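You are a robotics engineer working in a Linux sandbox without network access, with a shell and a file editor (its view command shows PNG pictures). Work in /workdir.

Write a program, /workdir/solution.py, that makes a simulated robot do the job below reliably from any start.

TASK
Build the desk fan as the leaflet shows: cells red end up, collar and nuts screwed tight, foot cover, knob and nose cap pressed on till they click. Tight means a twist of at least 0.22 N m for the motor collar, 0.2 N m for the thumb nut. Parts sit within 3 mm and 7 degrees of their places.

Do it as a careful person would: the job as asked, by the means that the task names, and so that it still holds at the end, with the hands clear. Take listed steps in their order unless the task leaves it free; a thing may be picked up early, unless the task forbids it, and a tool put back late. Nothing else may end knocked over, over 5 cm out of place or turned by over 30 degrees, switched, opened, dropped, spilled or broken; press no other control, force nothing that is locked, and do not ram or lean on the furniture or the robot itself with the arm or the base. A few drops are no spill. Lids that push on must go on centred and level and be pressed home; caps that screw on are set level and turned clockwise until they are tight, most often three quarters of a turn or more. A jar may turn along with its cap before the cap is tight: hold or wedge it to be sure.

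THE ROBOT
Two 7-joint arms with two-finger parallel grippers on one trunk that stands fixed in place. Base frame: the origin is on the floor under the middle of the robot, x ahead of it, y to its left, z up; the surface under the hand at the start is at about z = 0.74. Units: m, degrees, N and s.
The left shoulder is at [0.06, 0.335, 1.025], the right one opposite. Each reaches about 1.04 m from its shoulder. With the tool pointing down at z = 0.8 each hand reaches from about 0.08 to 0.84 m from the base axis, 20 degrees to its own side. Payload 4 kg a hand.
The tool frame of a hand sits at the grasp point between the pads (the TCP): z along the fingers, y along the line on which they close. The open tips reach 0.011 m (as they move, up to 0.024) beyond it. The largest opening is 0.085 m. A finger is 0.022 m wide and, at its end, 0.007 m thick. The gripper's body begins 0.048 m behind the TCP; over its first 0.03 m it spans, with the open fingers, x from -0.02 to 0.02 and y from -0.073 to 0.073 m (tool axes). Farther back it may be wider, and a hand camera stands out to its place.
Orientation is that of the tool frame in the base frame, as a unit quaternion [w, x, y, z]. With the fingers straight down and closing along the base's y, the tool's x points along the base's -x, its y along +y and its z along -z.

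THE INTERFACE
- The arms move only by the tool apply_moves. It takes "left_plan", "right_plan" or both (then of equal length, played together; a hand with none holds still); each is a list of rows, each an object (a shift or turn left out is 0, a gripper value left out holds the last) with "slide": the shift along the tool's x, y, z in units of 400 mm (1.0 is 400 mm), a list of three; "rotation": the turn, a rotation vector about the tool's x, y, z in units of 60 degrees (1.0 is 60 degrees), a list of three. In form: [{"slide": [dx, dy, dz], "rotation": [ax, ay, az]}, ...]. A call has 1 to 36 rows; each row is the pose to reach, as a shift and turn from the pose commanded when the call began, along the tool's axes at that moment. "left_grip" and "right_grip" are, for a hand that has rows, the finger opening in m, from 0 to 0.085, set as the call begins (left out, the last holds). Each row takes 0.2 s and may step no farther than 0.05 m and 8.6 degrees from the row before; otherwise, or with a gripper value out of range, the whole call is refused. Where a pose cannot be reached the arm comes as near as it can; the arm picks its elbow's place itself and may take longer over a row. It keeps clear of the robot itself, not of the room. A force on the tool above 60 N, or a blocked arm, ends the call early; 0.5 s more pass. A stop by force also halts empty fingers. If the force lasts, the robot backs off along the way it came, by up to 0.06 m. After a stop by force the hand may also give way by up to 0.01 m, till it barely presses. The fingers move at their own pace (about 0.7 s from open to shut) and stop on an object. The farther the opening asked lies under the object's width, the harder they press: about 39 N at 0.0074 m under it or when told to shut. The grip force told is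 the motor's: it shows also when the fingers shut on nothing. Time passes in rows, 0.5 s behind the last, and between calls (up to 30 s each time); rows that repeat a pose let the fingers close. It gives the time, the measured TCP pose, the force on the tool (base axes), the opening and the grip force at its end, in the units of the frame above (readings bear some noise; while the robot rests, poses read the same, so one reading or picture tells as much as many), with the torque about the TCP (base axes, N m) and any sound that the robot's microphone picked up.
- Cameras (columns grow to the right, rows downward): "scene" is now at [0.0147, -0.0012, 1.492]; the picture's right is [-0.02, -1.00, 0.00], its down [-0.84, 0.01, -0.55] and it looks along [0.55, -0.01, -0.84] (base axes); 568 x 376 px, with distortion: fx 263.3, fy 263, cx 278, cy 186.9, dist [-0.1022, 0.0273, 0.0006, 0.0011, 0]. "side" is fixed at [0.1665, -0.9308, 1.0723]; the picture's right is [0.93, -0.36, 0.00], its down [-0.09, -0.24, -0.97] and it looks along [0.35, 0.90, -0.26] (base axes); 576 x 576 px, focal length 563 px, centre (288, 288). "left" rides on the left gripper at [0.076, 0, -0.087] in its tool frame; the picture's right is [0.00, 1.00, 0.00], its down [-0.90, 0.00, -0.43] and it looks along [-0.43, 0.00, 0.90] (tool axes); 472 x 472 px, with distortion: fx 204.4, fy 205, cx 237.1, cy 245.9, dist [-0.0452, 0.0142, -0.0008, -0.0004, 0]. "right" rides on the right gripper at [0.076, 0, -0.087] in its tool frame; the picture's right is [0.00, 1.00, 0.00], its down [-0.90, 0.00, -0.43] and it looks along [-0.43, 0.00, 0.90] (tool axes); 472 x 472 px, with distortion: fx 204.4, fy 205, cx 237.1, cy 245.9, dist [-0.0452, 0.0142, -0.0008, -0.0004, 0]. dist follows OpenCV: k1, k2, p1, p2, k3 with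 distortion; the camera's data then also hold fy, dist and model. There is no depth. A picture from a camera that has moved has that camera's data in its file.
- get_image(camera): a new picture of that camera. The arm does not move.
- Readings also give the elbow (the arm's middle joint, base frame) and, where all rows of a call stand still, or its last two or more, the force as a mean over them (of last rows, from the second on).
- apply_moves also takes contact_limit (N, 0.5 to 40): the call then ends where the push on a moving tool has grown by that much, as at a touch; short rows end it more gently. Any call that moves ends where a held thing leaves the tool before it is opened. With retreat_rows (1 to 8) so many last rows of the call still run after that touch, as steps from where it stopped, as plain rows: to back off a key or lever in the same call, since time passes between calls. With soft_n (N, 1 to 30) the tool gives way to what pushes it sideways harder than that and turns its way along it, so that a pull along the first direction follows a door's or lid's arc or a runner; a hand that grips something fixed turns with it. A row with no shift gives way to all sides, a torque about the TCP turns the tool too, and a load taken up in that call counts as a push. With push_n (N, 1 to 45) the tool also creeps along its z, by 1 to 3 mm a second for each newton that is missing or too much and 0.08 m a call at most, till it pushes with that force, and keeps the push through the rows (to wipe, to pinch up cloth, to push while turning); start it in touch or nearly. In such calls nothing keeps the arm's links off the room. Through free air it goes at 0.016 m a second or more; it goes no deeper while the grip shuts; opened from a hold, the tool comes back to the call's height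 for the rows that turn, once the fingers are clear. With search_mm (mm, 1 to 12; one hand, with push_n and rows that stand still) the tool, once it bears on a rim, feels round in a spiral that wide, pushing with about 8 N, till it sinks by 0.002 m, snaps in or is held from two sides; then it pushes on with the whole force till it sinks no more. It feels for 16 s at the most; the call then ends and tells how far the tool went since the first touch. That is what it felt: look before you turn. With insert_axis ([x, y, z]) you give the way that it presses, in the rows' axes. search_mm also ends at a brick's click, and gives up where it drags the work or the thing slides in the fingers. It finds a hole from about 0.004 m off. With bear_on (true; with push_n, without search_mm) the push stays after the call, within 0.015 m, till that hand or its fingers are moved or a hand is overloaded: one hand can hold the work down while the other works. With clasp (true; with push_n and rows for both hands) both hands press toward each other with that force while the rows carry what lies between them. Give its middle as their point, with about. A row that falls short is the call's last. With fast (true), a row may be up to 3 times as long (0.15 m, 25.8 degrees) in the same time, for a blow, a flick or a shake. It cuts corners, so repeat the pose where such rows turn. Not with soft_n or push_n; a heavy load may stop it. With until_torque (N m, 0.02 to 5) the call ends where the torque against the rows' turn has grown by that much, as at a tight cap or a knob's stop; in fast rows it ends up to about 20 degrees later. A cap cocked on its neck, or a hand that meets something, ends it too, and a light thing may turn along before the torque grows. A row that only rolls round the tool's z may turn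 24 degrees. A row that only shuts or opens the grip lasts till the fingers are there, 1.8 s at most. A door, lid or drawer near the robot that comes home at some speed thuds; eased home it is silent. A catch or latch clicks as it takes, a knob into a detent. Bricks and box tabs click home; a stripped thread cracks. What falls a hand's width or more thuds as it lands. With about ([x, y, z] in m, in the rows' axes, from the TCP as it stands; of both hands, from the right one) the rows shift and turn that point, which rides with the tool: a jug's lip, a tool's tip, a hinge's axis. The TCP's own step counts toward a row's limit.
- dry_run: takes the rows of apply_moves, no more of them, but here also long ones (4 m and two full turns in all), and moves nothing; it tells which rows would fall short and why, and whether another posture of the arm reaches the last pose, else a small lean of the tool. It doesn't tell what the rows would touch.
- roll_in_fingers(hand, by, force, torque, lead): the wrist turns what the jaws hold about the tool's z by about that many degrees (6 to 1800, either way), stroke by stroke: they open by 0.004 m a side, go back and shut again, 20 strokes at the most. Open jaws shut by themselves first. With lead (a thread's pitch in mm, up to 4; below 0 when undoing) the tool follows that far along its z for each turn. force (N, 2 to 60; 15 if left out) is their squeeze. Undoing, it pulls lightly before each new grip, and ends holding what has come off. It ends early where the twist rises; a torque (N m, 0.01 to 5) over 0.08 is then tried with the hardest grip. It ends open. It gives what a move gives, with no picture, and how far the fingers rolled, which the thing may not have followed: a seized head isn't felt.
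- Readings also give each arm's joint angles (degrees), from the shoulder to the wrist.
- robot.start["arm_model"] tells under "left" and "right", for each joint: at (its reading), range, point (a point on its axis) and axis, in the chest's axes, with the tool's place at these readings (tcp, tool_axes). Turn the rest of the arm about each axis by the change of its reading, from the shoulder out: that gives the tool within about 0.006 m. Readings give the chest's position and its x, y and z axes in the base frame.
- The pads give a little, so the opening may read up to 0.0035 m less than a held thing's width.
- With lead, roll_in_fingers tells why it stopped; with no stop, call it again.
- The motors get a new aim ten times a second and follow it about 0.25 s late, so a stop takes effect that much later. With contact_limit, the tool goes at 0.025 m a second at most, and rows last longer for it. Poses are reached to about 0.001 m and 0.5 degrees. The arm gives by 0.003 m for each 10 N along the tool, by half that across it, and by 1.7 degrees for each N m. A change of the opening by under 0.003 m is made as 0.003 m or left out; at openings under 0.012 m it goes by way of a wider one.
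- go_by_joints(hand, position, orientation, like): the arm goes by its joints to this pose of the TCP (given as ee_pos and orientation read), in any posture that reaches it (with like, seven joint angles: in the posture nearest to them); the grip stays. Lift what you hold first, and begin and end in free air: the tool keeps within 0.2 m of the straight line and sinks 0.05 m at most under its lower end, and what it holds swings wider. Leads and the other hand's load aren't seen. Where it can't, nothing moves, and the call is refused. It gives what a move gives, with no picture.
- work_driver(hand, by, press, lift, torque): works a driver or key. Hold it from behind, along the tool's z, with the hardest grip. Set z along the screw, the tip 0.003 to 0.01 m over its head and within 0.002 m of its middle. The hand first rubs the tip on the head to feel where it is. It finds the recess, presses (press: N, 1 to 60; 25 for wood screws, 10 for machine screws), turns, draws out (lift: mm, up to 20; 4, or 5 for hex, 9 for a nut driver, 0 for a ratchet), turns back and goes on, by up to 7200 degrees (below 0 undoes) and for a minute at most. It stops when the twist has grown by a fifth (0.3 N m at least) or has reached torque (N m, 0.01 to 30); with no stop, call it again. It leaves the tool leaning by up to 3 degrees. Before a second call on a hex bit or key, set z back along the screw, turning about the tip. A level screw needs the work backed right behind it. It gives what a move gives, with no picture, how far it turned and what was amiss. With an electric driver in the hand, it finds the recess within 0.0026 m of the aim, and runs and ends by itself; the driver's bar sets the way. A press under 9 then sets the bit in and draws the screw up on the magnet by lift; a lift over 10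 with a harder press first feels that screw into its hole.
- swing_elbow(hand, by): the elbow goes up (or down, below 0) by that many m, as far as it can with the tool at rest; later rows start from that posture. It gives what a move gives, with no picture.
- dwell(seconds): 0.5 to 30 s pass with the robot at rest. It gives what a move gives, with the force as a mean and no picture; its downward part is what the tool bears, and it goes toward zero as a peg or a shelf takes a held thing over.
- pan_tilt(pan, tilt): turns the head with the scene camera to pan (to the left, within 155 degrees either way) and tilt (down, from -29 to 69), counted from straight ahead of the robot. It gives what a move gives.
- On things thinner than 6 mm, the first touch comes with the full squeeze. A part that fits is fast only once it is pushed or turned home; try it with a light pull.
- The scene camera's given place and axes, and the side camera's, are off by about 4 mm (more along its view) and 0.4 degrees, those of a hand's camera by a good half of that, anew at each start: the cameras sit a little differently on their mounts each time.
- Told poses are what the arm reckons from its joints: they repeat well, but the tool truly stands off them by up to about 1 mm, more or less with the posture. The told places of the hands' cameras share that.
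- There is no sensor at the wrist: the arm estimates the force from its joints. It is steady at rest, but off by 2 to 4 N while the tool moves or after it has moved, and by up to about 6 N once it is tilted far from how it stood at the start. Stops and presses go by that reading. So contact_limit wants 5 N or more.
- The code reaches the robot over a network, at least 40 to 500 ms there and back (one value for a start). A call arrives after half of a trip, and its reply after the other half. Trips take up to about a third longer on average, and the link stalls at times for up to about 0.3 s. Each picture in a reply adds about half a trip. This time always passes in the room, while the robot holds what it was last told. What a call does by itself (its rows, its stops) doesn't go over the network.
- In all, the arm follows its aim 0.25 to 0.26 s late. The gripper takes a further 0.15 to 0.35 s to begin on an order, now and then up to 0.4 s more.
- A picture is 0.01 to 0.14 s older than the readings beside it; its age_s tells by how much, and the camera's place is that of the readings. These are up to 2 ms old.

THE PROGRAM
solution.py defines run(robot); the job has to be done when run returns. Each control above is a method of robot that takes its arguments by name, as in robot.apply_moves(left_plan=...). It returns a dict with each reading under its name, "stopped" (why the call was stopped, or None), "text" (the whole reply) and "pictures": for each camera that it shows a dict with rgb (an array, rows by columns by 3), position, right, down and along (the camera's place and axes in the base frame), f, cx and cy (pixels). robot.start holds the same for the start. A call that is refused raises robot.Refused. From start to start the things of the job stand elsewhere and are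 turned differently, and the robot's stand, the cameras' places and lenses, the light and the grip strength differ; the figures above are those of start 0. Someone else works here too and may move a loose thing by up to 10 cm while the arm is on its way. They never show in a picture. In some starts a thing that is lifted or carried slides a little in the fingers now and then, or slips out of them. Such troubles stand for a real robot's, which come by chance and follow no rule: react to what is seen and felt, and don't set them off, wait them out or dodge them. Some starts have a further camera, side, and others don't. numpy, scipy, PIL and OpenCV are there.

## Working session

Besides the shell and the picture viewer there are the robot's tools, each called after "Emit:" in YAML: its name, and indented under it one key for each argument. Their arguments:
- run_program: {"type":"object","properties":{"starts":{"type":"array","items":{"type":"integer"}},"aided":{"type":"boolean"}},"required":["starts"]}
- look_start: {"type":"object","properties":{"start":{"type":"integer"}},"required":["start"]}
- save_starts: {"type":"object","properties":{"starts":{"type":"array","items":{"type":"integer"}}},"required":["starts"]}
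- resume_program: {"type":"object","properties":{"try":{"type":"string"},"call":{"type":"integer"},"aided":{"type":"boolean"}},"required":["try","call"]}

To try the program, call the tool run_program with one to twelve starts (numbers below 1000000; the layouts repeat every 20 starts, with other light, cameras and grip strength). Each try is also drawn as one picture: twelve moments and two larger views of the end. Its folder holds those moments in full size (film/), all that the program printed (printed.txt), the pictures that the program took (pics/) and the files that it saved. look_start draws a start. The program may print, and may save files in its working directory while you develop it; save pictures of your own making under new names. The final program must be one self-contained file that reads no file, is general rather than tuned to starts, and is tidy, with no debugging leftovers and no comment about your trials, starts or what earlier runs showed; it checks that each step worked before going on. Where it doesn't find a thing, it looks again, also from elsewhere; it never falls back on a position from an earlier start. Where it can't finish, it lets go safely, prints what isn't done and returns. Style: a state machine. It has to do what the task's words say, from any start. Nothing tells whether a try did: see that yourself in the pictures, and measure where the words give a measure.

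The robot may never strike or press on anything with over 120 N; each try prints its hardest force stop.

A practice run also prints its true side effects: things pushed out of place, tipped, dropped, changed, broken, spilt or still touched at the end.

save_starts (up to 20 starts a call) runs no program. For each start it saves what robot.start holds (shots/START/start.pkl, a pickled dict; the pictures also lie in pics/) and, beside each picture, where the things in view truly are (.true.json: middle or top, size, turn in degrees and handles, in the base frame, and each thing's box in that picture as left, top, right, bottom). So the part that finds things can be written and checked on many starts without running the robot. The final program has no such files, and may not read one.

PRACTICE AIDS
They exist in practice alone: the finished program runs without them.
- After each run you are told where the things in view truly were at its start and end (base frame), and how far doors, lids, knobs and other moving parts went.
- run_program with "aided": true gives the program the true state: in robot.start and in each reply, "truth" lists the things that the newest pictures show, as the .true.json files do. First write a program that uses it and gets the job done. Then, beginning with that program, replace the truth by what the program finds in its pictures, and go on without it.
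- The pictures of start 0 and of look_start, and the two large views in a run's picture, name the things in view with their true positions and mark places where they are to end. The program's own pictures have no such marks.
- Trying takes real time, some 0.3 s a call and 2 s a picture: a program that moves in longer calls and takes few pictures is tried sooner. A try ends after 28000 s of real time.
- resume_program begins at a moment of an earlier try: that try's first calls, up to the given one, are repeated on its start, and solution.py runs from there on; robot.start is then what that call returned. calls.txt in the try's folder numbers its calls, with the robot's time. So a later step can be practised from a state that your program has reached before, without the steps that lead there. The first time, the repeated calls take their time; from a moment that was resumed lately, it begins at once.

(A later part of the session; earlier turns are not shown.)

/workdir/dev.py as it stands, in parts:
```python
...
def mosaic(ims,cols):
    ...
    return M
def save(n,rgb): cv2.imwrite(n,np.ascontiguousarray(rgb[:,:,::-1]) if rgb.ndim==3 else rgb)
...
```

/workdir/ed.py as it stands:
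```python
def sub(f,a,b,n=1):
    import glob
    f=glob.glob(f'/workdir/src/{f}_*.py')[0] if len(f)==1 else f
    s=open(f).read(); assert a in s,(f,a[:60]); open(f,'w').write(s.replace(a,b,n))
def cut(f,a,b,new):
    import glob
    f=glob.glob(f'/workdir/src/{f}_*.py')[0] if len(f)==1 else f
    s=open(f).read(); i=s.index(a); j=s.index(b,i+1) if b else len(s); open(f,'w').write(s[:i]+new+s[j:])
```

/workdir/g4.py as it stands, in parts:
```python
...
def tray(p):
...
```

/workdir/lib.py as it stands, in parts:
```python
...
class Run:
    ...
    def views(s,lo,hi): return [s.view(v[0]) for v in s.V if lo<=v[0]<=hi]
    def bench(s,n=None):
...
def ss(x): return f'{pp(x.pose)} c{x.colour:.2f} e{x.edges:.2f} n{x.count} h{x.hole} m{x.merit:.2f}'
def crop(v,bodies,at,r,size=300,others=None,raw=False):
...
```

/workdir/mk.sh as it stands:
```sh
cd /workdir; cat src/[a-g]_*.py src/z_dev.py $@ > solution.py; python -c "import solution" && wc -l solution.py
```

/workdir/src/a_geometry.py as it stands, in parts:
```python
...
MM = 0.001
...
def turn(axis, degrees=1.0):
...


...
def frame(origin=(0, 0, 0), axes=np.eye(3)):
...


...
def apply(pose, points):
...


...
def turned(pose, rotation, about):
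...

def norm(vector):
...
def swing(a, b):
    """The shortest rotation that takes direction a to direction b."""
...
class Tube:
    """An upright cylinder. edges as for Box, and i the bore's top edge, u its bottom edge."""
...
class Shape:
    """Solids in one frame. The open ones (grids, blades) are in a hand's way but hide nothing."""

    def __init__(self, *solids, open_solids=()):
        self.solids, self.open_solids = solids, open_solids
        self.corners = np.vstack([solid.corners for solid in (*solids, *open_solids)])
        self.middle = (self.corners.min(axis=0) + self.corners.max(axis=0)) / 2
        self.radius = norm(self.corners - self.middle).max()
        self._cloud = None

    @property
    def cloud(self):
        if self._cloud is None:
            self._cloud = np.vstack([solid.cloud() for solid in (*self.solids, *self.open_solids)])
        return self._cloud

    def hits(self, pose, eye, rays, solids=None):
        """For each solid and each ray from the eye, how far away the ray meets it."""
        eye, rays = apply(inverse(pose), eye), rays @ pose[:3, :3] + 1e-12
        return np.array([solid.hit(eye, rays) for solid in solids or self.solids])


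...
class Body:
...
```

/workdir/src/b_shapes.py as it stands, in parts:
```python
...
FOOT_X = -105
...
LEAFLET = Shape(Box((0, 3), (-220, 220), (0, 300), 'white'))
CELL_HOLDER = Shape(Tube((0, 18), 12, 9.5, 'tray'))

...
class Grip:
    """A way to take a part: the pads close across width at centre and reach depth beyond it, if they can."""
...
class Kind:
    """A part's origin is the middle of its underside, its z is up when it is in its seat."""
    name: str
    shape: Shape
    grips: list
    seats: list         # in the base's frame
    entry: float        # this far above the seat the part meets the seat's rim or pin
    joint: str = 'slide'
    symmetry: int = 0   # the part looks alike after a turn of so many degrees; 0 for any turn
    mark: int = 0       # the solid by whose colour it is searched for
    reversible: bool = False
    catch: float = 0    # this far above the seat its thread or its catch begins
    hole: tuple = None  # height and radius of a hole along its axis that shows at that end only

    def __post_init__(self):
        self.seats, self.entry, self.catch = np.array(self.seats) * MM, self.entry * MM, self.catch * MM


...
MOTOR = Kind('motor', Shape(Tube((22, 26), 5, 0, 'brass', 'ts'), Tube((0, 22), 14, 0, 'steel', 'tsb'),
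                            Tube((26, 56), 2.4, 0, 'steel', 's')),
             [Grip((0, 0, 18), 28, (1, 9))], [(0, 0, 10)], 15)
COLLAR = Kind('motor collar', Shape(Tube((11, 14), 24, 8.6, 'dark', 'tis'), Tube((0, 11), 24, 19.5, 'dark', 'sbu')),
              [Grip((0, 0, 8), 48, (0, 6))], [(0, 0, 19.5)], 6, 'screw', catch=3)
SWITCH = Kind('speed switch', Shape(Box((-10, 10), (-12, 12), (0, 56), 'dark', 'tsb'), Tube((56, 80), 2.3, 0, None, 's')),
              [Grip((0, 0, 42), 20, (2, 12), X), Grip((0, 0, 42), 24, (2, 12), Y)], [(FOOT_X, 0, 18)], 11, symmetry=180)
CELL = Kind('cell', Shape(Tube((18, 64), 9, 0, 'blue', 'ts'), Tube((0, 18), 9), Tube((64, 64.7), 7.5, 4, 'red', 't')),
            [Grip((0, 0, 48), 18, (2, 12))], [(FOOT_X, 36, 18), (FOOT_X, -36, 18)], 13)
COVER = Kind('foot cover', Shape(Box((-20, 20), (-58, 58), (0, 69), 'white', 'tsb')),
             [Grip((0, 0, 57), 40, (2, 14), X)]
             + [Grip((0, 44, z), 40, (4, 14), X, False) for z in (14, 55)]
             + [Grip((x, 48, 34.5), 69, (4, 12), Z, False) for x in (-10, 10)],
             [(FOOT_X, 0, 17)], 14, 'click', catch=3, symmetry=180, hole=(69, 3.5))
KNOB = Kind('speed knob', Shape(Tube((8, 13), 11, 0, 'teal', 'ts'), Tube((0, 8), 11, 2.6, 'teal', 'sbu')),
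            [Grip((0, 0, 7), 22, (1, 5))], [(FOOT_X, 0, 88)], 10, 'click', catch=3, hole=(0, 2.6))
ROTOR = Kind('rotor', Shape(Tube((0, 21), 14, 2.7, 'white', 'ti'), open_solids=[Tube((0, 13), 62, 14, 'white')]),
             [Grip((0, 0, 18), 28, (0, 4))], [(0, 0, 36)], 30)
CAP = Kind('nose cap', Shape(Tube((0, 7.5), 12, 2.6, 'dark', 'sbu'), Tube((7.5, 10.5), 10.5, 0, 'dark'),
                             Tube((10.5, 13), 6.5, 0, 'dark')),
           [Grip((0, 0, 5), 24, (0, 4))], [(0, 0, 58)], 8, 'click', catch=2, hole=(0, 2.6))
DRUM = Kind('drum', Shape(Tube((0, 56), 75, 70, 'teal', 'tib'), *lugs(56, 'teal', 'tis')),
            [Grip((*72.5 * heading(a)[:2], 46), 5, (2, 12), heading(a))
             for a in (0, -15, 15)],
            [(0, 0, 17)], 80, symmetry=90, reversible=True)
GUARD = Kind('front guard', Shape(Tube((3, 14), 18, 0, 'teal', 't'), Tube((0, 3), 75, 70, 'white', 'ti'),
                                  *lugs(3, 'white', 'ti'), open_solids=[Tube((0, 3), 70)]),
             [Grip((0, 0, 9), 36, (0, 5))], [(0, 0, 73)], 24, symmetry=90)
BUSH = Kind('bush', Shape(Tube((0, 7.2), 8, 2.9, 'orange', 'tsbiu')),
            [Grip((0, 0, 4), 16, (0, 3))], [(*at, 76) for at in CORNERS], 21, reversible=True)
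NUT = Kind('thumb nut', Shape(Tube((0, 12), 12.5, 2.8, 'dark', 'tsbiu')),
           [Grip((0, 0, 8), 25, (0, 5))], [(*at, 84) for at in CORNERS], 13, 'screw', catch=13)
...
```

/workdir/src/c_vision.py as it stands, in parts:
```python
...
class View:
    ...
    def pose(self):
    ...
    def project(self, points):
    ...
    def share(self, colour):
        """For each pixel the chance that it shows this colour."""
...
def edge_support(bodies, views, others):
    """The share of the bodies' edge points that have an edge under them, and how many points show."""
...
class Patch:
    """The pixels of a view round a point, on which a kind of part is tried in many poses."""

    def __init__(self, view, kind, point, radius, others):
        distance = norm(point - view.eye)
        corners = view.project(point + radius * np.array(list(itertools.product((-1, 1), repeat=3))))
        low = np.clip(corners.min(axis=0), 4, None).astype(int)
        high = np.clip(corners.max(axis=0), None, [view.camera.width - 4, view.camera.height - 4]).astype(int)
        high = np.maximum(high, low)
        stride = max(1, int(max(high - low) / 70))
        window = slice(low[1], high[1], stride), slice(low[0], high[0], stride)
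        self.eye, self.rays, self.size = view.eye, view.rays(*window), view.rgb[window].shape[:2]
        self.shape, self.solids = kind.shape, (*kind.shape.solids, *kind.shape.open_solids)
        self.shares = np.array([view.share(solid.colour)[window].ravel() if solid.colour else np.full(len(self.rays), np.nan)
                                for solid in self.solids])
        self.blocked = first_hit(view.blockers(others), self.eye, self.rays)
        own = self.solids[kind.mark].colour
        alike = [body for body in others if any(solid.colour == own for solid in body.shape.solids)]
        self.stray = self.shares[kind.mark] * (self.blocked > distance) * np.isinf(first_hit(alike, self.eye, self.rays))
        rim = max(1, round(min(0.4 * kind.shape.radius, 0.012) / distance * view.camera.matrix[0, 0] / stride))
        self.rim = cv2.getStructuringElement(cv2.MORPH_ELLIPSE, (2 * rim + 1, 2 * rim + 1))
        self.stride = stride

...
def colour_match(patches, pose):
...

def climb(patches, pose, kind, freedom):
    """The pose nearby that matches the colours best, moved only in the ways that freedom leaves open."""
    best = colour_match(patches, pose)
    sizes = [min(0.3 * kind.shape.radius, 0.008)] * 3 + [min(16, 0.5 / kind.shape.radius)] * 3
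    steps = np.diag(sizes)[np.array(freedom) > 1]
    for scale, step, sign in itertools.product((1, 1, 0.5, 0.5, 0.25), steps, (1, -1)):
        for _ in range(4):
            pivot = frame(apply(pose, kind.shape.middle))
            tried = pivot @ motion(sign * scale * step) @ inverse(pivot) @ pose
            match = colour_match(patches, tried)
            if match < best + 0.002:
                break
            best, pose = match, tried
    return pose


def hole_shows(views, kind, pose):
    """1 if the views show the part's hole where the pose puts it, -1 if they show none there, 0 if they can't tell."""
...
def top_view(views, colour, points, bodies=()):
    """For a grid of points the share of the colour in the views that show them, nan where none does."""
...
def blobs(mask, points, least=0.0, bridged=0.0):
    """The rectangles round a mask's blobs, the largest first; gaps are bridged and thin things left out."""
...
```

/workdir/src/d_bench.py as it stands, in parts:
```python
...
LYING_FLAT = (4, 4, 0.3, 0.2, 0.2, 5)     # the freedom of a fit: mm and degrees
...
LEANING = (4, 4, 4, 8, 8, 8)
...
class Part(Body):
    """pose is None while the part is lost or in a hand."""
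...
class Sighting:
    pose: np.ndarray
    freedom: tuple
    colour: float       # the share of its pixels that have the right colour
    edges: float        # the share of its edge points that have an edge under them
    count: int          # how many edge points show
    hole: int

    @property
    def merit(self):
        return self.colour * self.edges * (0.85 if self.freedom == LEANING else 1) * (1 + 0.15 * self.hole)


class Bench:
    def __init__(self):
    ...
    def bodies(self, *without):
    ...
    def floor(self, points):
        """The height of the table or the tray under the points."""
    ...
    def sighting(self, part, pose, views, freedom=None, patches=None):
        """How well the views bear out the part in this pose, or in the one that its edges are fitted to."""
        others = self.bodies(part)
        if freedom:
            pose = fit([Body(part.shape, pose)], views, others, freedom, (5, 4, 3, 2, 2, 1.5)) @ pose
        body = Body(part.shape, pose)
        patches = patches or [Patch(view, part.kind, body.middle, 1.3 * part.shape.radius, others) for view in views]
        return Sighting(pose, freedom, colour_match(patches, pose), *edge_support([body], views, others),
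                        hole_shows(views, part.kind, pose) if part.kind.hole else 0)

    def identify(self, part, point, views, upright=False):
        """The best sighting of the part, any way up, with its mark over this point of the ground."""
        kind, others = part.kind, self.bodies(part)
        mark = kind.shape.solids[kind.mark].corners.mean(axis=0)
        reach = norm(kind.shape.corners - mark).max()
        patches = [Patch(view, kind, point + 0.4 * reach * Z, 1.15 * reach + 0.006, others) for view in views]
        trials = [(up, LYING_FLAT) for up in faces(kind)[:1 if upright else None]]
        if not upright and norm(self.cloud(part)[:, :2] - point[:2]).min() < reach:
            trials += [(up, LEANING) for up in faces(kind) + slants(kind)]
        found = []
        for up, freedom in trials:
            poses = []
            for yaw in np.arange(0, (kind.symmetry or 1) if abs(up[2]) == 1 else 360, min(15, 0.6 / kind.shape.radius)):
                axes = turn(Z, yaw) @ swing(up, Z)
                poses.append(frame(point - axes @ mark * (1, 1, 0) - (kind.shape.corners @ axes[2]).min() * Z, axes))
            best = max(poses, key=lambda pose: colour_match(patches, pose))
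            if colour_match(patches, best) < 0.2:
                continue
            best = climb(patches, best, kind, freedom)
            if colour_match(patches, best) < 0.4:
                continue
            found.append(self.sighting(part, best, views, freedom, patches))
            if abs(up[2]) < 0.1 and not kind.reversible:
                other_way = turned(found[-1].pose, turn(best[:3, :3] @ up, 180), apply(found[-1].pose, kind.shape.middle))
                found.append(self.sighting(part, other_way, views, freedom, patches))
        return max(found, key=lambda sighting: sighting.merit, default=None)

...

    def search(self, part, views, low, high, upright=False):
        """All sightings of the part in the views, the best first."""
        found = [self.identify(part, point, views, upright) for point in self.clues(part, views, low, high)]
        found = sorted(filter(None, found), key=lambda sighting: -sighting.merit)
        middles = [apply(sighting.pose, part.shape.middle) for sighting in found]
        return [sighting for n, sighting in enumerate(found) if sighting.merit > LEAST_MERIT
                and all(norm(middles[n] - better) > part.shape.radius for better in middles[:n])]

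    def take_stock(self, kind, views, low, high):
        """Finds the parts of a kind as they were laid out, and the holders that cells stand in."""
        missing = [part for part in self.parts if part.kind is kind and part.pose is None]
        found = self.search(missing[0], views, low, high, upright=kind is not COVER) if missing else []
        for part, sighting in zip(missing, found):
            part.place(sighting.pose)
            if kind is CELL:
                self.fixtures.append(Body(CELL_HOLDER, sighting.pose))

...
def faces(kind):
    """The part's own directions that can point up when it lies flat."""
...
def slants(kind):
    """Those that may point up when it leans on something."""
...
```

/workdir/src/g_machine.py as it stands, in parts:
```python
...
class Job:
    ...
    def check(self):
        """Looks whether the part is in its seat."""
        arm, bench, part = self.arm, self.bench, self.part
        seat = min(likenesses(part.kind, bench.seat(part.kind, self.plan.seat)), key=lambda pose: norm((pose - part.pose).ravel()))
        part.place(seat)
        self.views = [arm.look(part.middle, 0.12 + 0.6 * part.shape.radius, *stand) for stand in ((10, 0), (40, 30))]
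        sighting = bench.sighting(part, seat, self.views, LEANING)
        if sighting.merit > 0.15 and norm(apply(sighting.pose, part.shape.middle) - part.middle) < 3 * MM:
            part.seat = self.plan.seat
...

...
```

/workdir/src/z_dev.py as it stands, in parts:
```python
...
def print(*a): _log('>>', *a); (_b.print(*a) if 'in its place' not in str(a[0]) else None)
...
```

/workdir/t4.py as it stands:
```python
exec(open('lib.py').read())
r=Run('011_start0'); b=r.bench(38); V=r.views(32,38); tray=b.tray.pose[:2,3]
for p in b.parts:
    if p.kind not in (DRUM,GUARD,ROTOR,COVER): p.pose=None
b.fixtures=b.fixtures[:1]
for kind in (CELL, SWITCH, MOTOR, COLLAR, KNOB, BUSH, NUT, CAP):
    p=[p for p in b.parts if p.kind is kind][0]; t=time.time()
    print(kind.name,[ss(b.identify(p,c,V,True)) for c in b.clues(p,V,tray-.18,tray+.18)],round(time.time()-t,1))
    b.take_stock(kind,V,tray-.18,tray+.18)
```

```bash
cd /workdir && cat runs/013_start0/log.txt | cut -c1-260 | head -150
```

```text
SURVEY  #0 t=0 r=0 
   base [560.8 -88.7 739.9] 0.49 [   0.78 3618.  ] [0.8 1.  1.9] [ 0.17  0.08 -0.37] [-0.07  0.03  4.78]
   base [559.7 -89.9 740.1] 0.22 [   0.74 3609.  ] [-0.4 -0.9  1. ] [ 0.09 -0.1  -0.34] [-0.07  0.04  4.73]
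   search drum 0.8s: [609.3 119.7 739.5] t0.6 y3 c0.88 e0.49 n1724 h0 m0.43
   search front guard 1.1s: [422.3 285.9 738.8] t0.3 y87 c0.96 e0.62 n2200 h0 m0.60
   search rotor 0.9s: [403.5 106.  739.3] t0.0 y0 c0.79 e0.60 n177 h0 m0.47
   search foot cover 12.2s: [654.6 344.  760.3] t90.0 y-132 c0.91 e0.59 n645 h1.0 m0.63 | [734.2 470.3 760. ] t90.0 y-99 c0.90 e0.52 n153 h0 m0.47 | [420.  255.4 741.5] t0.2 y87 c0.59 e0.36 n879 h1.0 m0.24
   search cell 0.7s: [ 609.  -409.   743.7] t0.0 y0 c0.62 e0.59 n191 h0 m0.37
   search speed switch 1.6s: [ 619.6 -344.   744.1] t0.2 y-8 c0.72 e0.53 n355 h0 m0.39
   search motor 0.5s: [ 560.3 -265.7  744. ] t0.1 y-0 c0.73 e0.51 n417 h0 m0.37
   search motor collar 1.3s: [ 628.3 -272.3  744.4] t0.2 y0 c0.79 e0.60 n296 h0 m0.48
   search speed knob 0.4s: [ 539.4 -396.4  743.6] t0.0 y-0 c0.86 e0.54 n258 h0 m0.46
   search bush 0.4s: [ 487.4 -256.   743.9] t0.0 y-0 c0.74 e0.77 n204 h0 m0.57 | [ 470.8 -386.4  743.7] t0.0 y0 c0.74 e0.76 n262 h0 m0.57 | [ 481.1 -319.5  743.9] t0.0 y-0 c0.74 e0.74 n198 h0 m0.55 | [ 458.4 -456.1  743.8] t0.0 y-0 c0.73 e0.73 n199 h0 m0.53
   search thumb nut 0.7s: [ 392.  -448.2  743.5] t0.0 y0 c0.76 e0.68 n325 h0 m0.52 | [ 403.3 -377.4  743.8] t0.0 y0 c0.75 e0.67 n353 h0 m0.50 | [ 420.4 -246.8  743.8] t0.0 y-0 c0.74 e0.67 n264 h0 m0.50 | [ 408.8 -312.7  743.9] t0.0 y-0 c0.74 e0.64 n348 h0 m0.4
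   search nose cap 0.8s: [ 550.3 -334.   744.4] t0.0 y-0 c0.76 e0.81 n103 h0 m0.61
LOOK motor #38 t=82 r=71 
   search motor 0.4s: [ 560.7 -266.2  743.8] t0.1 y-0 c0.82 e0.47 n189 h0 m0.39
   locate motor [ 560.7 -266.2  743.8] t0.1 y-0 c0.82 e0.47 n189 h0 m0.39 TRUTH d=[-0.3 -0.2 -0.2] tilt 0 yaw -100.0 z [0.744, 0.8]
MAKE_PLAN motor #42 t=108 r=83 
   plan 0.9s right seat 0 cost 0.5 w28 tip [ 0.  0. 13.] | lean 0 tw -8 op 42 fall 0.0 c 0.0 [ 560.7 -266.2  743.8] t0.1 y180 | lean 0 tw 4 op 42 fall 3.2 c 0.3 [559.7 -89.9 750.1] t0.0 y-150
PICK motor #42 t=108 r=84 
   still True [ 560.7 -266.2  743.5] t0.2 y180 c0.78 e0.51 n129 h0 m0.40 TRUTH d=[-0.2 -0.2 -0.5] tilt 0 yaw -100.0 z [0.744, 0.8]
      #45 11 {'contact_limit': 8} [ 561.2 -266.8  779.7] w 0.042 F [-0.3, 0.7, 1.6] T [-0.17, -0.05, -0.1]  
   load [-0.2  0.3 18.3] [-0.2 -0.2  0.2] w 0.0276 [  0.5 127. ] TRUTH d=[ 0.   0.  -0.5] tilt 0 yaw -101.0 z [0.744, 0.8]
CARRY motor #47 t=118 r=92 
   load [-0.5  0.6 18.3] [-0.2 -0.3  0.2] w 0.0276 [  0.51 120.  ] TRUTH d=[-0.1 -0.2 -1. ] tilt 0 yaw -70.0 z [0.78, 0.836]
   base [559.7 -90.5 739.9] 0.15 [  0.71 602.  ]
INSERT motor #50 t=122 r=97 
      #52 6 {'contact_limit': 6} [559.7 -89.5 789.8] w 0.0276 F [-2.8, -0.9, 2.0] T [-0.09, -0.28, 0.05]  
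RELEASE motor #52 t=125 r=99 gap 3.6
CHECK motor #53 t=127 r=101 
>> motor: in its place
   check [561.5 -88.9 748.8] t4.4 y-150 c0.52 e0.61 n213 h0 m0.27 off [-0.   0.6 -1.2] TRUTH d=[-0.3 -0.5 -0.1] tilt 0 yaw -71.0 z [0.75, 0.806]
LOOK motor collar #58 t=133 r=105 
   locate motor collar [ 628.3 -273.   744.3] t0.2 y-0 c0.84 e0.68 n255 h0 m0.58 TRUTH d=[-0.7  0.   0.3] tilt 0 yaw -99.0 z [0.744, 0.759]
MAKE_PLAN motor collar #62 t=138 r=108 
   plan 0.6s right seat 0 cost 0.4 w48 tip [0. 0. 2.] | lean 0 tw 39 op 55 fall 0.0 c 0.4 [ 628.3 -273.   744.3] t0.2 y-135 | lean 0 tw -11 op 62 fall 0.0 c 0.0 [559.7 -90.5 759.4] t0.0 y-165
PICK motor collar #62 t=138 r=109 
   still True [ 628.5 -273.1  744.1] t0.2 y-135 c0.84 e0.55 n151 h0 m0.47 TRUTH d=[-0.5 -0.1  0.1] tilt 0 yaw -99.0 z [0.744, 0.759]
      #66 5 {'contact_limit': 8} [ 628.1 -273.   766.8] w 0.0552 F [-1.8, -1.2, 0.1] T [0.0, -0.34, 0.03]  
   load [ 0.2  0.6 15.2] [ 0.1  0.2 -0.2] w 0.0476 [  0.47 148.  ] TRUTH d=[-0.3 -0.3  0. ] tilt 0 yaw -99.0 z [0.744, 0.759]
CARRY motor collar #68 t=147 r=116 
   load [-0.   0.5 15.1] [ 0.2  0.2 -0.3] w 0.0476 [  0.39 145.  ] TRUTH d=[-0.3 -0.8 -1. ] tilt 0 yaw -129.0 z [0.78, 0.795]
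   base [559.1 -90.3 740. ] 0.15 [  0.6 716. ]
INSERT motor collar #71 t=152 r=122 
      #73 4 {'contact_limit': 6} [559.3 -89.3 789.1] w 0.0476 F [-2.2, 0.0, 1.3] T [-0.01, -0.27, -0.03]  row 4: the force on the tool changed by as much as was asked
      #74 2 {'push_n': 8, 'search_mm': 4} [559.6 -89.6 787.6] w 0.0476 F [0.7, -1.0, 6.4] T [0.03, -0.01, -0.02]  
      #76 3 {'contact_limit': 6} [558.9 -90.  787.7] w 0.0476 F [-0.6, -0.8, 1.4] T [-0.02, -0.12, -0.08]  row 3: the force on the tool changed by as much as was asked
SCREW motor collar #76 t=174 r=157 gap 5.1
      #77 17 {'until_torque': 0.5} [560.4 -90.3 786.9] w 0.0476 F [-1.7, -0.2, 0.9] T [0.02, -0.25, -0.15]  
      #82 24 {'until_torque': 0.5} [559.3 -90.4 786.6] w 0.0476 F [0.3, 0.8, 1.3] T [-0.47, 0.04, 0.06]  
      #83 14 {'until_torque': 0.5} [559.7 -90.6 785.9] w 0.0476 F [-0.6, 0.5, 1.4] T [-0.17, 0.22, -0.24]  
      #88 24 {'until_torque': 0.5} [559.1 -90.2 785.9] w 0.0476 F [-1.6, -1.7, 1.5] T [0.06, -0.22, 0.07]  
      #89 14 {'until_torque': 0.5} [559.9 -90.5 785.3] w 0.0476 F [-0.3, -0.3, -0.7] T [-0.13, -0.16, 0.04]  
      #94 24 {'until_torque': 0.5} [559.7 -90.3 785.4] w 0.048 F [-1.2, 0.2, 0.4] T [0.21, -0.25, -0.06]  
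      #95 14 {'until_torque': 0.5} [559.9 -90.7 784.8] w 0.048 F [-0.8, 0.0, 0.2] T [0.02, 0.03, -0.04]  
      #100 24 {'until_torque': 0.5} [559.2 -90.4 784.4] w 0.0468 F [-1.0, -0.1, 0.9] T [-0.3, -0.07, -0.03]  
      #101 14 {'until_torque': 0.5} [559.9 -89.7 784. ] w 0.0464 F [-0.5, 0.2, 0.9] T [0.21, -0.06, -0.31]  row 5: the torque grew by the amount asked
      #102 2 {} [559.9 -90.6 783.9] w 0.0464 F [-1.9, -2.5, 1.2] T [0.45, -0.23, 0.59]  
      #103 2 {} [559.9 -90.6 783.8] w 0.0464 F [-1.5, -2.3, 0.9] T [0.41, -0.36, 0.71]  
      #104 2 {} [559.9 -90.6 783.8] w 0.0464 F [-0.4, -2.9, 0.1] T [0.09, -0.11, 0.66]  
      #105 2 {} [559.8 -90.6 783.7] w 0.0464 F [-2.5, -4.4, 2.5] T [0.48, -0.25, 0.48]  
      #106 2 {} [559.8 -90.6 783.7] w 0.0464 F [-0.5, -1.8, 0.1] T [-0.13, -0.07, 0.72]  
RELEASE motor collar #106 t=262 r=263 gap 1.1
CHECK motor collar #107 t=263 r=265 
>> motor collar: in its place
   check [559.5 -90.7 759.9] t0.7 y135 c0.71 e0.57 n289 h0 m0.34 off [ 0.3 -0.4  0.4] TRUTH d=[-0.9 -0.3 -0.5] tilt 0 yaw -143.0 z [0.76, 0.775]
LOOK speed switch #112 t=270 r=269 
   locate speed switch [ 619.3 -344.3  743.5] t0.6 y-9 c0.81 e0.61 n213 h0 m0.49 TRUTH d=[-0.1 -0.5 -0.5] tilt 0 yaw -99.0 z [0.744, 0.824]
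MAKE_PLAN speed switch #116 t=276 r=273 
   plan 0.2s right seat 0 cost 0.1 w24 tip [ 0.  0. 30.] | lean 1 tw -8 op 38 fall 0.0 c 0.0 [ 619.3 -344.3  743.5] t0.6 y-9 | lean 0 tw -32 op 38 fall 0.0 c 0.1 [454.1 -90.6 758. ] t0.0 y0
PICK speed switch #116 t=276 r=273 
   still True [ 619.5 -344.3  743.4] t0.9 y-9 c0.79 e0.56 n126 h0 m0.44 TRUTH d=[-0.1 -0.5 -0.6] tilt 0 yaw -99.0 z [0.744, 0.824]
      #119 13 {'contact_limit': 8} [ 619.3 -344.4  797. ] w 0.0384 F [-1.9, -3.0, 0.6] T [0.32, -0.31, 0.03]  
   load [-0.2 -0.1 11.8] [ 0.1 -0.4  0.2] w 0.024 [  0.41 108.  ] TRUTH d=[-1.2  0.6 -0.7] tilt 0 yaw -99.0 z [0.744, 0.824]
CARRY speed switch #121 t=284 r=279 
   load [-0.6 -0.1 11.8] [-0.  -0.7 -0.1] w 0.024 [  0.51 108.  ] TRUTH d=[-0.7 -0.2 -0.7] tilt 1 yaw -90.0 z [0.785, 0.865]
   base [559.5 -90.6 740. ] -0.24 [  0.66 843.  ]
INSERT speed switch #124 t=290 r=285 
      #126 6 {'contact_limit': 6} [455.3 -89.8 811.2] w 0.024 F [-1.1, -0.1, 3.7] T [-0.22, -0.19, 0.05]  
RELEASE speed switch #126 t=293 r=288 gap -0.5
CHECK speed switch #127 t=295 r=289 
>> speed switch: in its place
   check [453.6 -92.2 757.8] t1.8 y-1 c0.49 e0.46 n254 h0 m0.19 off [-0.3 -1.  -0.2] TRUTH d=[-1.5 -0.1 -0. ] tilt 0 yaw -91.0 z [0.758, 0.838]
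LOOK cell #132 t=301 r=293 
   locate cell [ 608.6 -409.4  743.4] t0.0 y-0 c0.68 e0.62 n146 h0 m0.42 TRUTH d=[-0.4 -0.4 -0.3] tilt 0 yaw -93.0 z [0.744, 0.809]
MAKE_PLAN cell #136 t=307 r=297 
   plan 0.4s right seat 0 cost 0.1 w18 tip [ 0.  0. 36.] | lean 0 tw -7 op 32 fall 0.0 c 0.0 [ 608.6 -409.4  743.4] t0.0 y165 | lean 0 tw 39 op 32 fall 0.0 c 0.1 [454.6 -54.1 758. ] t0.0 y-105
PICK cell #136 t=307 r=297 
   still True [ 608.7 -409.3  743.2] t0.1 y165 c0.66 e0.49 n95 h0 m0.33 TRUTH d=[-0.3 -0.3 -0.5] tilt 0 yaw -93.0 z [0.744, 0.809]
      #140 8 {'contact_limit': 8} [ 607.8 -409.5  802.3] w 0.032 F [-1.8, -1.0, 0.2] T [0.16, -0.31, -0.04]  
   load [ 1.1  0.4 11.2] [ 0.1 -0.1 -0. ] w 0.018 [ 0.31 62.  ] TRUTH d=[-0.2 -0.  -1.5] tilt 0 yaw -93.0 z [0.744, 0.809]
CARRY cell #142 t=315 r=305 
   load [ 0.9  0.6 11.2] [ 0.1 -0.1 -0. ] w 0.018 [ 0.32 60.  ] TRUTH d=[ 0.5 -0.5 -1.6] tilt 0 yaw -3.0 z [0.786, 0.851]
   base [560.2 -90.9 739.6] -0.19 [  0.64 893.  ]
INSERT cell #145 t=322 r=314 
      #147 6 {'contact_limit': 6} [455.  -55.3 816.1] w 0.018 F [-0.5, -1.1, 3.1] T [-0.03, -0.09, 0.03]  row 6: the force on the tool changed by as much as was asked
RELEASE cell #147 t=326 r=318 gap -0.8
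CHECK cell #148 t=327 r=319 
>> cell: in its place
   check [455.  -53.9 756.6] t0.5 y-105 c0.65 e0.55 n190 h0 m0.30 off [-0.   0.5 -1.1] TRUTH d=[-0.7 -0.5 -0. ] tilt 0 yaw -3.0 z [0.758, 0.823]
LOOK cell #153 t=333 r=325 
SEARCH cell #153 t=333 r=325 
   search cell 0.2s: 
   search cell 0.2s: 
   search cell 0.2s: 
   search cell 0.2s: 
   search cell 0.2s: 
   search cell 0.2s: 
   search cell 0.2s: 
   search cell 1.7s: [ 599.5 -476.   822.8] t179.7 y7 c0.86 e0.76 n118 h0 m0.56
LOOK cell #187 t=381 r=361 
   search cell 1.4s: [ 599.1 -476.2  821.5] t179.6 y-0 c0.83 e0.66 n178 h0 m0.46
   locate cell [ 599.4 -476.2  822.6] t179.7 y7 c0.86 e0.66 n177 h0 m0.56 TRUTH d=[-0.7  0.8 14.3] tilt 0 yaw -101.0 z [0.744, 0.809]
MAKE_PLAN cell #195 t=392 r=372 
>> Giving up: the cell lies where the fingers cannot take it
>> Not done: cell, foot cover, speed knob, rotor, nose cap, drum, front guard, bush, bush, bush, bush, thumb nut, thumb nut, thumb nut, thumb nut
>> real 387s
```

View /workdir/start0/pics/000_scene.png

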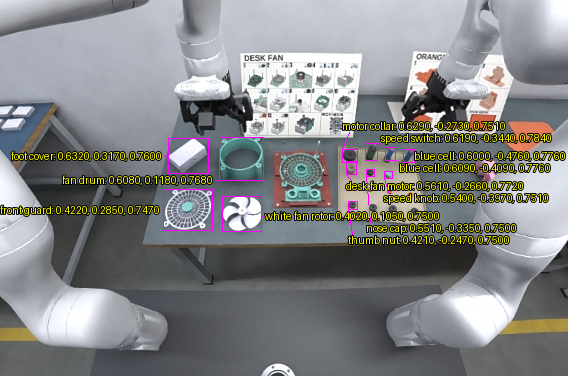

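```bash
cd /workdir && sed -i "s/011_start0/013_start0/" t4.py && python t4.py | cut -c1-500 && cat > t5.py <<'E'
exec(open('lib.py').read())
r=Run('013_start0'); b=r.bench(38); V=r.views(30,38)
c=Body(CELL.shape,frame((0.600,-0.476,0.744)))
ims=[crop(v,[c],c.middle,0.06,300,raw=raw) for raw in (1,0) for v in V]
for v in V:
    u=v.project(c.middle)[0]; h=0.06*204/norm(c.middle-v.eye)
    s=(v.share('blue')*255).astype(np.uint8); ims.append(cv2.cvtColor(cv2.resize(cv2.getRectSubPix(s,(int(2*h),)*2,tuple(u)),(300,300)),cv2.COLOR_GRAY2RGB))
dev.save('v/a.png',dev.mosaic(ims,len(V)))
E
python t5.py
```

```text
cell ['[ 609.  -409.   743.7] t0 y0 c0.62 e0.59 n191 h0 m0.37'] 0.7Traceback (most recent call last):
  File "/workdir/t4.py", line 8, in <module>
    print(kind.name,[ss(b.identify(p,c,V,True)) for c in b.clues(p,V,tray-.18,tray+.18)],round(time.time()-t,1))
                     ~~^^^^^^^^^^^^^^^^^^^^^^^^
  File "<string>", line 42, in ss
AttributeError: 'NoneType' object has no attribute 'pose'
```

View /workdir/v/a.png

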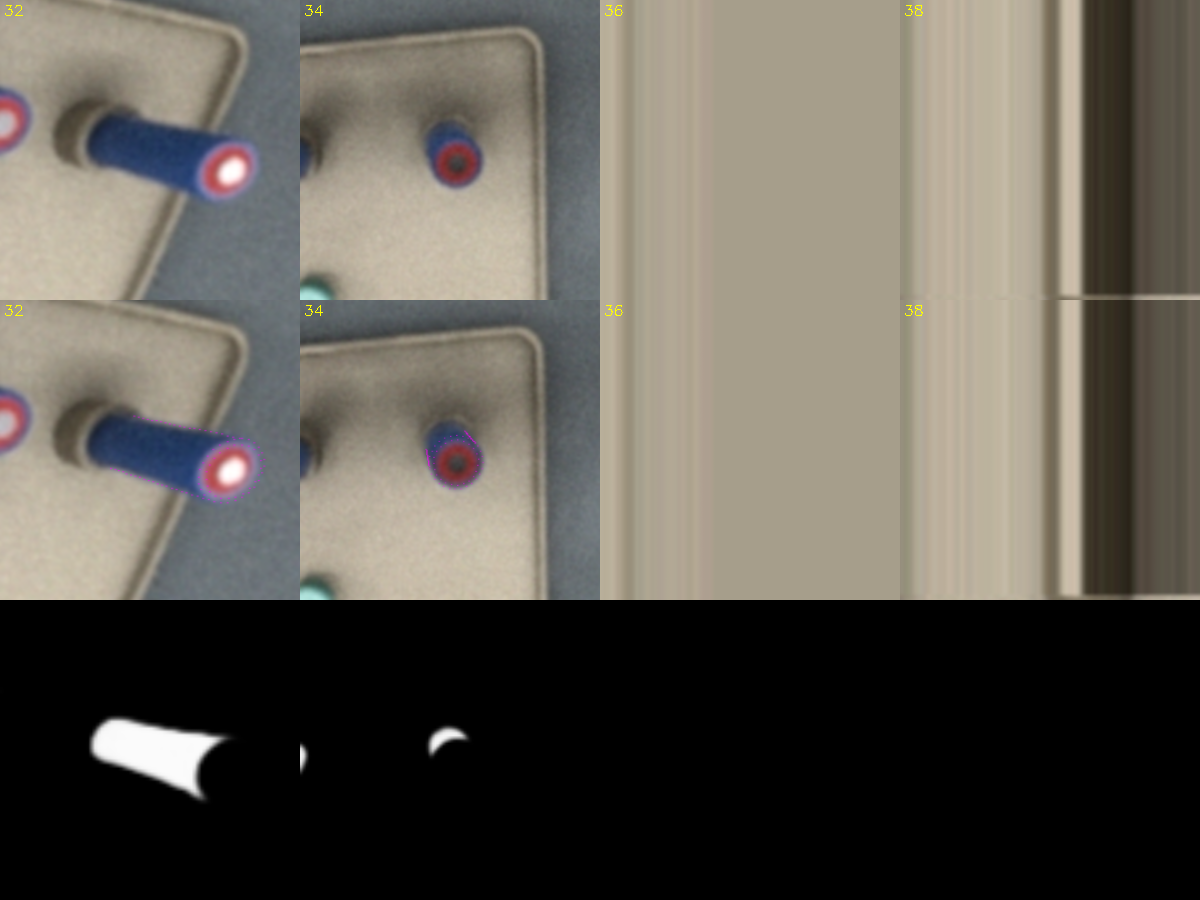

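```bash
cd /workdir && cat > p1.py <<'E'
from ed import *
sub('a','''    """Solids in one frame. The open ones (grids, blades) are in a hand's way but hide nothing."""

    def __init__(self, *solids, open_solids=()):
        self.solids, self.open_solids = solids, open_solids
''','''    """Solids in one frame. The open ones (grids, blades) are in a hand's way but hide nothing.

    The shape is searched for by the colours of its first few solids, its marks.
    """

    def __init__(self, *solids, open_solids=(), marks=1):
        self.solids, self.open_solids, self.marks = solids, open_solids, solids[:marks]
''')
sub('b',"    mark: int = 0       # the solid by whose colour it is searched for\n","")
cut('b',"CELL = Kind(","COVER = ",'''CELL = Kind('cell', Shape(Tube((0, 64), 9, 0, 'blue', 'tsb'), Tube((64, 64.7), 7.5, 4, 'red', 't'),
                          Tube((64, 65), 4), Tube((63.5, 64.3), 9.1, 7.5), marks=2),
            [Grip((0, 0, 48), 18, (2, 12))], [(FOOT_X, 36, 18), (FOOT_X, -36, 18)], 13)
CELL_IN_HOLDER = Shape(*CELL.shape.solids, *CELL_HOLDER.solids, marks=2)
''')
sub('b',"Tube((0, 18), 12, 9.5, 'tray'))","Tube((0, 18), 12, 9.5))")
sub('b',"[(0, 0, 19.5)], 6, 'screw', catch=3)","[(0, 0, 20)], 6.5, 'screw', catch=5)")
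sub('c','''on which a kind of part is tried in many poses."""

    def __init__(self, view, kind, point''','''on which a shape is tried in many poses."""

    def __init__(self, view, shape, point''')
sub('c',"kind.shape, (*kind.shape.solids, *kind.shape.open_solids)","shape, (*shape.solids, *shape.open_solids)")
sub('c',"self.solids[kind.mark].colour","shape.marks[0].colour")
sub('c',"self.shares[kind.mark]","self.shares[0]")
sub('c',"min(0.4 * kind.shape.radius, 0.012)","min(0.4 * shape.radius, 0.012)")
sub('c',"def climb(patches, pose, kind, freedom)","def climb(patches, pose, shape, freedom)")
sub('c',"[min(0.3 * kind.shape.radius, 0.008)] * 3 + [min(16, 0.5 / kind.shape.radius)]","[min(0.3 * shape.radius, 0.008)] * 3 + [min(16, 0.5 / shape.radius)]")
sub('c',"frame(apply(pose, kind.shape.middle))","frame(apply(pose, shape.middle))")
sub('d','''    hole: int

    @property
    def merit(self):
        return self.colour * self.edges * (0.85 if self.freedom == LEANING else 1) * (1 + 0.15 * self.hole)
''','''    hole: int
    adrift: float       # how far it floats over all else or is sunk into the floor

    @property
    def merit(self):
        doubt = (0.85 if self.freedom == LEANING else 1) / (1 + (self.adrift / (6 * MM)) ** 4)
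        return self.colour * self.edges * doubt * (1 + 0.15 * self.hole)
''')
sub('d','''        patches = patches or [Patch(view, part.kind, body.middle, 1.3 * part.shape.radius, others) for view in views]
        return Sighting(pose, freedom, colour_match(patches, pose), *edge_support([body], views, others),
                        hole_shows(views, part.kind, pose) if part.kind.hole else 0)
''','''        patches = patches or [Patch(view, part.shape, body.middle, 1.3 * part.shape.radius, others) for view in views]
        cloud = apply(pose, part.shape.cloud)
        adrift = (cloud[:, 2] - self.floor(cloud)).min()
        if adrift > 2 * MM:
            adrift = min(adrift, cKDTree(cloud).query(self.cloud(part), distance_upper_bound=0.03)[0].min())
        return Sighting(pose, freedom, colour_match(patches, pose), *edge_support([body], views, others),
                        hole_shows(views, part.kind, pose) if part.kind.hole else 0, adrift)
''')
cut('d',"    def identify(","    def search(",'''    def identify(self, part, mark, point, views, upright=False):
        """The best sighting of the part, any way up, with that mark over this point of the ground."""
        kind, shape, others = part.kind, part.shape, self.bodies(part)
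        mark = mark.corners.mean(axis=0)
        reach = norm(shape.corners - mark).max()
        patches = [Patch(view, shape, point + 0.4 * reach * Z, 1.15 * reach + 0.006, others) for view in views]
        trials = [(up, LYING_FLAT) for up in faces(kind)[:1 if upright else None]]
        if not upright and norm(self.cloud(part)[:, :2] - point[:2]).min() < reach:
            trials += [(up, LEANING) for up in faces(kind) + slants(kind)]
        found = []
        for up, freedom in trials:
            poses = []
            for yaw in np.arange(0, (kind.symmetry or 1) if abs(up[2]) == 1 else 360, min(15, 0.6 / shape.radius)):
                axes = turn(Z, yaw) @ swing(up, Z)
                poses.append(frame(point - axes @ mark * (1, 1, 0) - (shape.corners @ axes[2]).min() * Z, axes))
            best = max(poses, key=lambda pose: colour_match(patches, pose))
            if colour_match(patches, best) < 0.2:
                continue
            best = climb(patches, best, shape, freedom)
            if colour_match(patches, best) < 0.4:
                continue
            found.append(self.sighting(part, best, views, freedom, patches))
            if abs(up[2]) < 0.1 and not kind.reversible:
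                other_way = turned(found[-1].pose, turn(best[:3, :3] @ up, 180), apply(found[-1].pose, shape.middle))
                found.append(self.sighting(part, other_way, views, freedom, patches))
        return max(found, key=lambda sighting: sighting.merit, default=None)

    def clues(self, part, mark, views, low, high):
        """Points of the ground between low and high over which an unexplained blob may be that mark."""
        size = np.sort(np.ptp(mark.corners, axis=0))
        hollow = getattr(mark, 'bore', 0) > 0.5 * size[2] / 2
        ground = self.ground(low, high, 2 * MM, part)
        found = []
        for height in {mark.corners[:, 2].mean(), min(np.ptp(part.shape.corners, axis=0)) / 2}:
            share = top_view(views, mark.colour, ground + height * Z, self.bodies(part))
            for least in (0.55, 0.25):
                for middle, sides, _ in blobs(share > least, ground, 0 if hollow else min(0.5 * size[0], 0.012)):
                    if 0.4 * size[1] < max(sides) + 2 * MM < 2.6 * part.shape.radius \\
                            and all(norm(point[:2] - middle) > 0.5 * size[1] for point in found):
                        column, row = np.round((middle - low) / (2 * MM)).astype(int)
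                        heights = ground[max(0, row - 2):row + 3, max(0, column - 2):column + 3, 2]
                        found.append(np.append(middle, np.median(heights)))
        return found

''')
sub('d',"        found = [self.identify(part, point, views, upright) for point in self.clues(part, views, low, high)]\n","""        found = [self.identify(part, mark, point, views, upright)
                 for mark in part.shape.marks for point in self.clues(part, mark, views, low, high)]
""")
sub('d',"""        found = self.search(missing[0], views, low, high, upright=kind is not COVER) if missing else []
""","""        sample = Part(CELL_IN_HOLDER if kind is CELL else kind.shape, kind=kind)
        found = self.search(sample, views, low, high, upright=kind is not COVER) if missing else []
""")
E
python p1.py && cat > t4.py <<'E'
exec(open('lib.py').read())
r=Run('013_start0'); b=r.bench(38); V=r.views(32,38); tray=b.tray.pose[:2,3]
for p in b.parts:
    if p.kind not in (DRUM,GUARD,ROTOR,COVER): p.pose=None
b.fixtures=b.fixtures[:1]
for kind in (CELL, SWITCH, MOTOR, COLLAR, KNOB, BUSH, NUT, CAP):
    p=Part(CELL_IN_HOLDER if kind is CELL else kind.shape,kind=kind); t=time.time()
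    print(kind.name,[ss(x) for x in b.search(p,V,tray-.18,tray+.18,True)],round(time.time()-t,1))
    b.take_stock(kind,V,tray-.18,tray+.18)
b2=r.bench(187); p=b2.part
for fx in (b2.fixtures,b.fixtures):
    b2.fixtures=fx
    print([ss(x) for x in b2.search(p,r.views(188,195),p.last_seen[:2]-.13,p.last_seen[:2]+.13)])
E
python t4.py | cut -c1-400
```

```text
cell ['[ 608.9 -408.6  743.9] t0 y0 c0.73 e0.58 n220 h0 m0.42', '[ 599.9 -475.8  743.6] t0 y0 c0.67 e0.56 n218 h0 m0.38'] 1.8
speed switch ['[ 619.6 -344.   744.1] t0 y-8 c0.72 e0.53 n355 h0 m0.39'] 1.7
motor ['[ 560.3 -265.7  744. ] t0 y-0 c0.73 e0.51 n417 h0 m0.37'] 0.6
motor collar ['[ 628.3 -272.3  744.4] t0 y0 c0.79 e0.60 n296 h0 m0.48'] 1.5
speed knob ['[ 539.4 -396.4  743.6] t0 y-0 c0.86 e0.54 n258 h0 m0.46'] 0.5
bush ['[ 487.4 -256.   743.9] t0 y-0 c0.74 e0.77 n204 h0 m0.57', '[ 470.8 -386.4  743.7] t0 y0 c0.74 e0.76 n262 h0 m0.57', '[ 481.1 -319.5  743.9] t0 y-0 c0.74 e0.74 n198 h0 m0.55', '[ 458.4 -456.1  743.8] t0 y-0 c0.73 e0.73 n199 h0 m0.53'] 0.4
thumb nut ['[ 392.  -448.2  743.5] t0 y0 c0.76 e0.68 n325 h0 m0.52', '[ 403.3 -377.4  743.8] t0 y0 c0.75 e0.67 n353 h0 m0.50', '[ 420.4 -246.8  743.8] t0 y-0 c0.74 e0.67 n264 h0 m0.50', '[ 408.8 -312.7  743.9] t0 y-0 c0.74 e0.64 n348 h0 m0.47'] 0.8
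nose cap ['[ 550.3 -334.   744.4] t0 y-0 c0.76 e0.81 n103 h0 m0.61'] 0.9
['[ 599.2 -476.2  743.5] t0 y0 c0.70 e0.50 n436 h0 m0.35']
['[ 599.3 -476.2  743.5] t0 y0 c0.77 e0.54 n358 h0 m0.41']
```

```bash
cd /workdir && cat > p1.py <<'E'
from ed import *
sub('g',"if sighting.merit > 0.15 and","if sighting.merit > 0.1 and")
E
python p1.py && sh mk.sh
```

```text
1753 solution.py
```

Emit:
run_program:
  starts: [0,1]
  aided: true

```text
start 0: the program ran to its end; ended at 1625 s after 730 calls; force stops 0; side effects: none; picture: runs/014_start0/film.png
truly, at the start (base frame, m): desk fan motor middle [0.561, -0.266, 0.772], turned -100.0 degrees; blue cell middle [0.609, -0.409, 0.776], turned -93.0 degrees; blue cell middle [0.6, -0.476, 0.776], turned -101.0 degrees; speed switch middle [0.619, -0.344, 0.784], turned -99.0 degrees; white fan rotor middle [0.402, 0.105, 0.75], turned -71.0 degrees; fan drum middle [0.608, 0.118, 0.768], turned -87.0 degrees; front guard middle [0.422, 0.285, 0.747], turned -93.0 degrees; orange bush middle [0.488, -0.257, 0.748], turned -96.0 degrees; orange bush middle [0.481, -0.32, 0.748], turned -95.0 degrees; orange bush middle [0.471, -0.387, 0.748], turned -99.0 degrees; orange bush middle [0.458, -0.457, 0.748], turned -99.0 degrees; motor collar middle [0.629, -0.273, 0.751], turned -99.0 degrees; foot cover middle [0.632, 0.317, 0.76], turned -42.0 degrees; speed knob middle [0.54, -0.397, 0.751], turned -104.0 degrees; nose cap middle [0.551, -0.335, 0.75], turned -93.0 degrees; thumb nut middle [0.421, -0.247, 0.75], turned -93.0 degrees
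truly, at the end (base frame, m): desk fan motor middle [0.56, -0.091, 0.778], turned -86.0 degrees; blue cell middle [0.455, -0.054, 0.79], turned -4.0 degrees; blue cell middle [0.455, -0.126, 0.79], turned -7.0 degrees; speed switch middle [0.455, -0.09, 0.798], turned -91.0 degrees; white fan rotor middle [0.56, -0.091, 0.787], turned -86.0 degrees; fan drum middle [0.56, -0.091, 0.786], turned -90.0 degrees; front guard middle [0.56, -0.091, 0.821], turned -90.0 degrees; orange bush middle [0.62, -0.032, 0.821], turned -90.0 degrees; orange bush middle [0.501, -0.031, 0.821], turned -65.0 degrees; orange bush middle [0.618, -0.15, 0.821], turned -106.0 degrees; orange bush middle [0.5, -0.149, 0.821], turned -68.0 degrees; motor collar middle [0.56, -0.091, 0.767], turned -146.0 degrees; foot cover middle [0.455, -0.09, 0.793], turned -91.0 degrees; speed knob middle [0.455, -0.09, 0.835], turned -75.0 degrees; nose cap middle [0.56, -0.091, 0.805], turned -64.0 degrees; thumb nut middle [0.619, -0.15, 0.831], turned 101.0 degrees
The fan is built.
real 3701s

start 1: the program ran to its end; ended at 81 s after 30 calls; force stops 0; side effects: none; picture: runs/014_start1/film.png
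truly, at the start (base frame, m): desk fan motor middle [0.574, -0.31, 0.772], turned -93.0 degrees; blue cell middle [0.64, -0.446, 0.776], turned -86.0 degrees; blue cell middle [0.639, -0.514, 0.776], turned -94.0 degrees; speed switch middle [0.642, -0.38, 0.784], turned -92.0 degrees; white fan rotor middle [0.444, 0.117, 0.75], turned -114.0 degrees; fan drum middle [0.624, 0.117, 0.768], turned -97.0 degrees; front guard middle [0.517, 0.305, 0.747], turned 3.0 degrees; orange bush middle [0.501, -0.309, 0.748], turned -89.0 degrees; orange bush middle [0.502, -0.373, 0.748], turned -87.0 degrees; orange bush middle [0.5, -0.441, 0.748], turned -92.0 degrees; orange bush middle [0.496, -0.511, 0.748], turned -92.0 degrees; motor collar middle [0.643, -0.308, 0.751], turned -92.0 degrees; foot cover middle [0.77, 0.33, 0.76], turned -146.0 degrees; speed knob middle [0.57, -0.442, 0.751], turned -97.0 degrees; nose cap middle [0.573, -0.379, 0.75], turned -86.0 degrees; thumb nut middle [0.433, -0.308, 0.75], turned -86.0 degrees
truly, at the end (base frame, m): desk fan motor middle [0.574, -0.31, 0.772], turned -93.0 degrees; blue cell middle [0.64, -0.446, 0.776], turned -86.0 degrees; blue cell middle [0.639, -0.514, 0.776], turned -94.0 degrees; speed switch middle [0.642, -0.38, 0.784], turned -92.0 degrees; white fan rotor middle [0.444, 0.117, 0.75], turned -114.0 degrees; fan drum middle [0.624, 0.117, 0.768], turned -97.0 degrees; front guard middle [0.517, 0.305, 0.747], turned 3.0 degrees; orange bush middle [0.501, -0.309, 0.748], turned -89.0 degrees; orange bush middle [0.502, -0.373, 0.748], turned -87.0 degrees; orange bush middle [0.5, -0.441, 0.748], turned -92.0 degrees; orange bush middle [0.496, -0.511, 0.748], turned -92.0 degrees; motor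 collar middle [0.643, -0.308, 0.751], turned -92.0 degrees; foot cover middle [0.77, 0.33, 0.76], turned -146.0 degrees; speed knob middle [0.57, -0.442, 0.751], turned -97.0 degrees; nose cap middle [0.573, -0.379, 0.75], turned -86.0 degrees; thumb nut middle [0.433, -0.308, 0.75], turned -86.0 degrees
Giving up: the base is not to be made out in the jig
Not done: motor, motor collar, speed switch, cell, cell, foot cover, speed knob, rotor, nose cap, drum, front guard, bush, bush, bush, bush, thumb nut, thumb nut, thumb nut, thumb nut
real 53s
```

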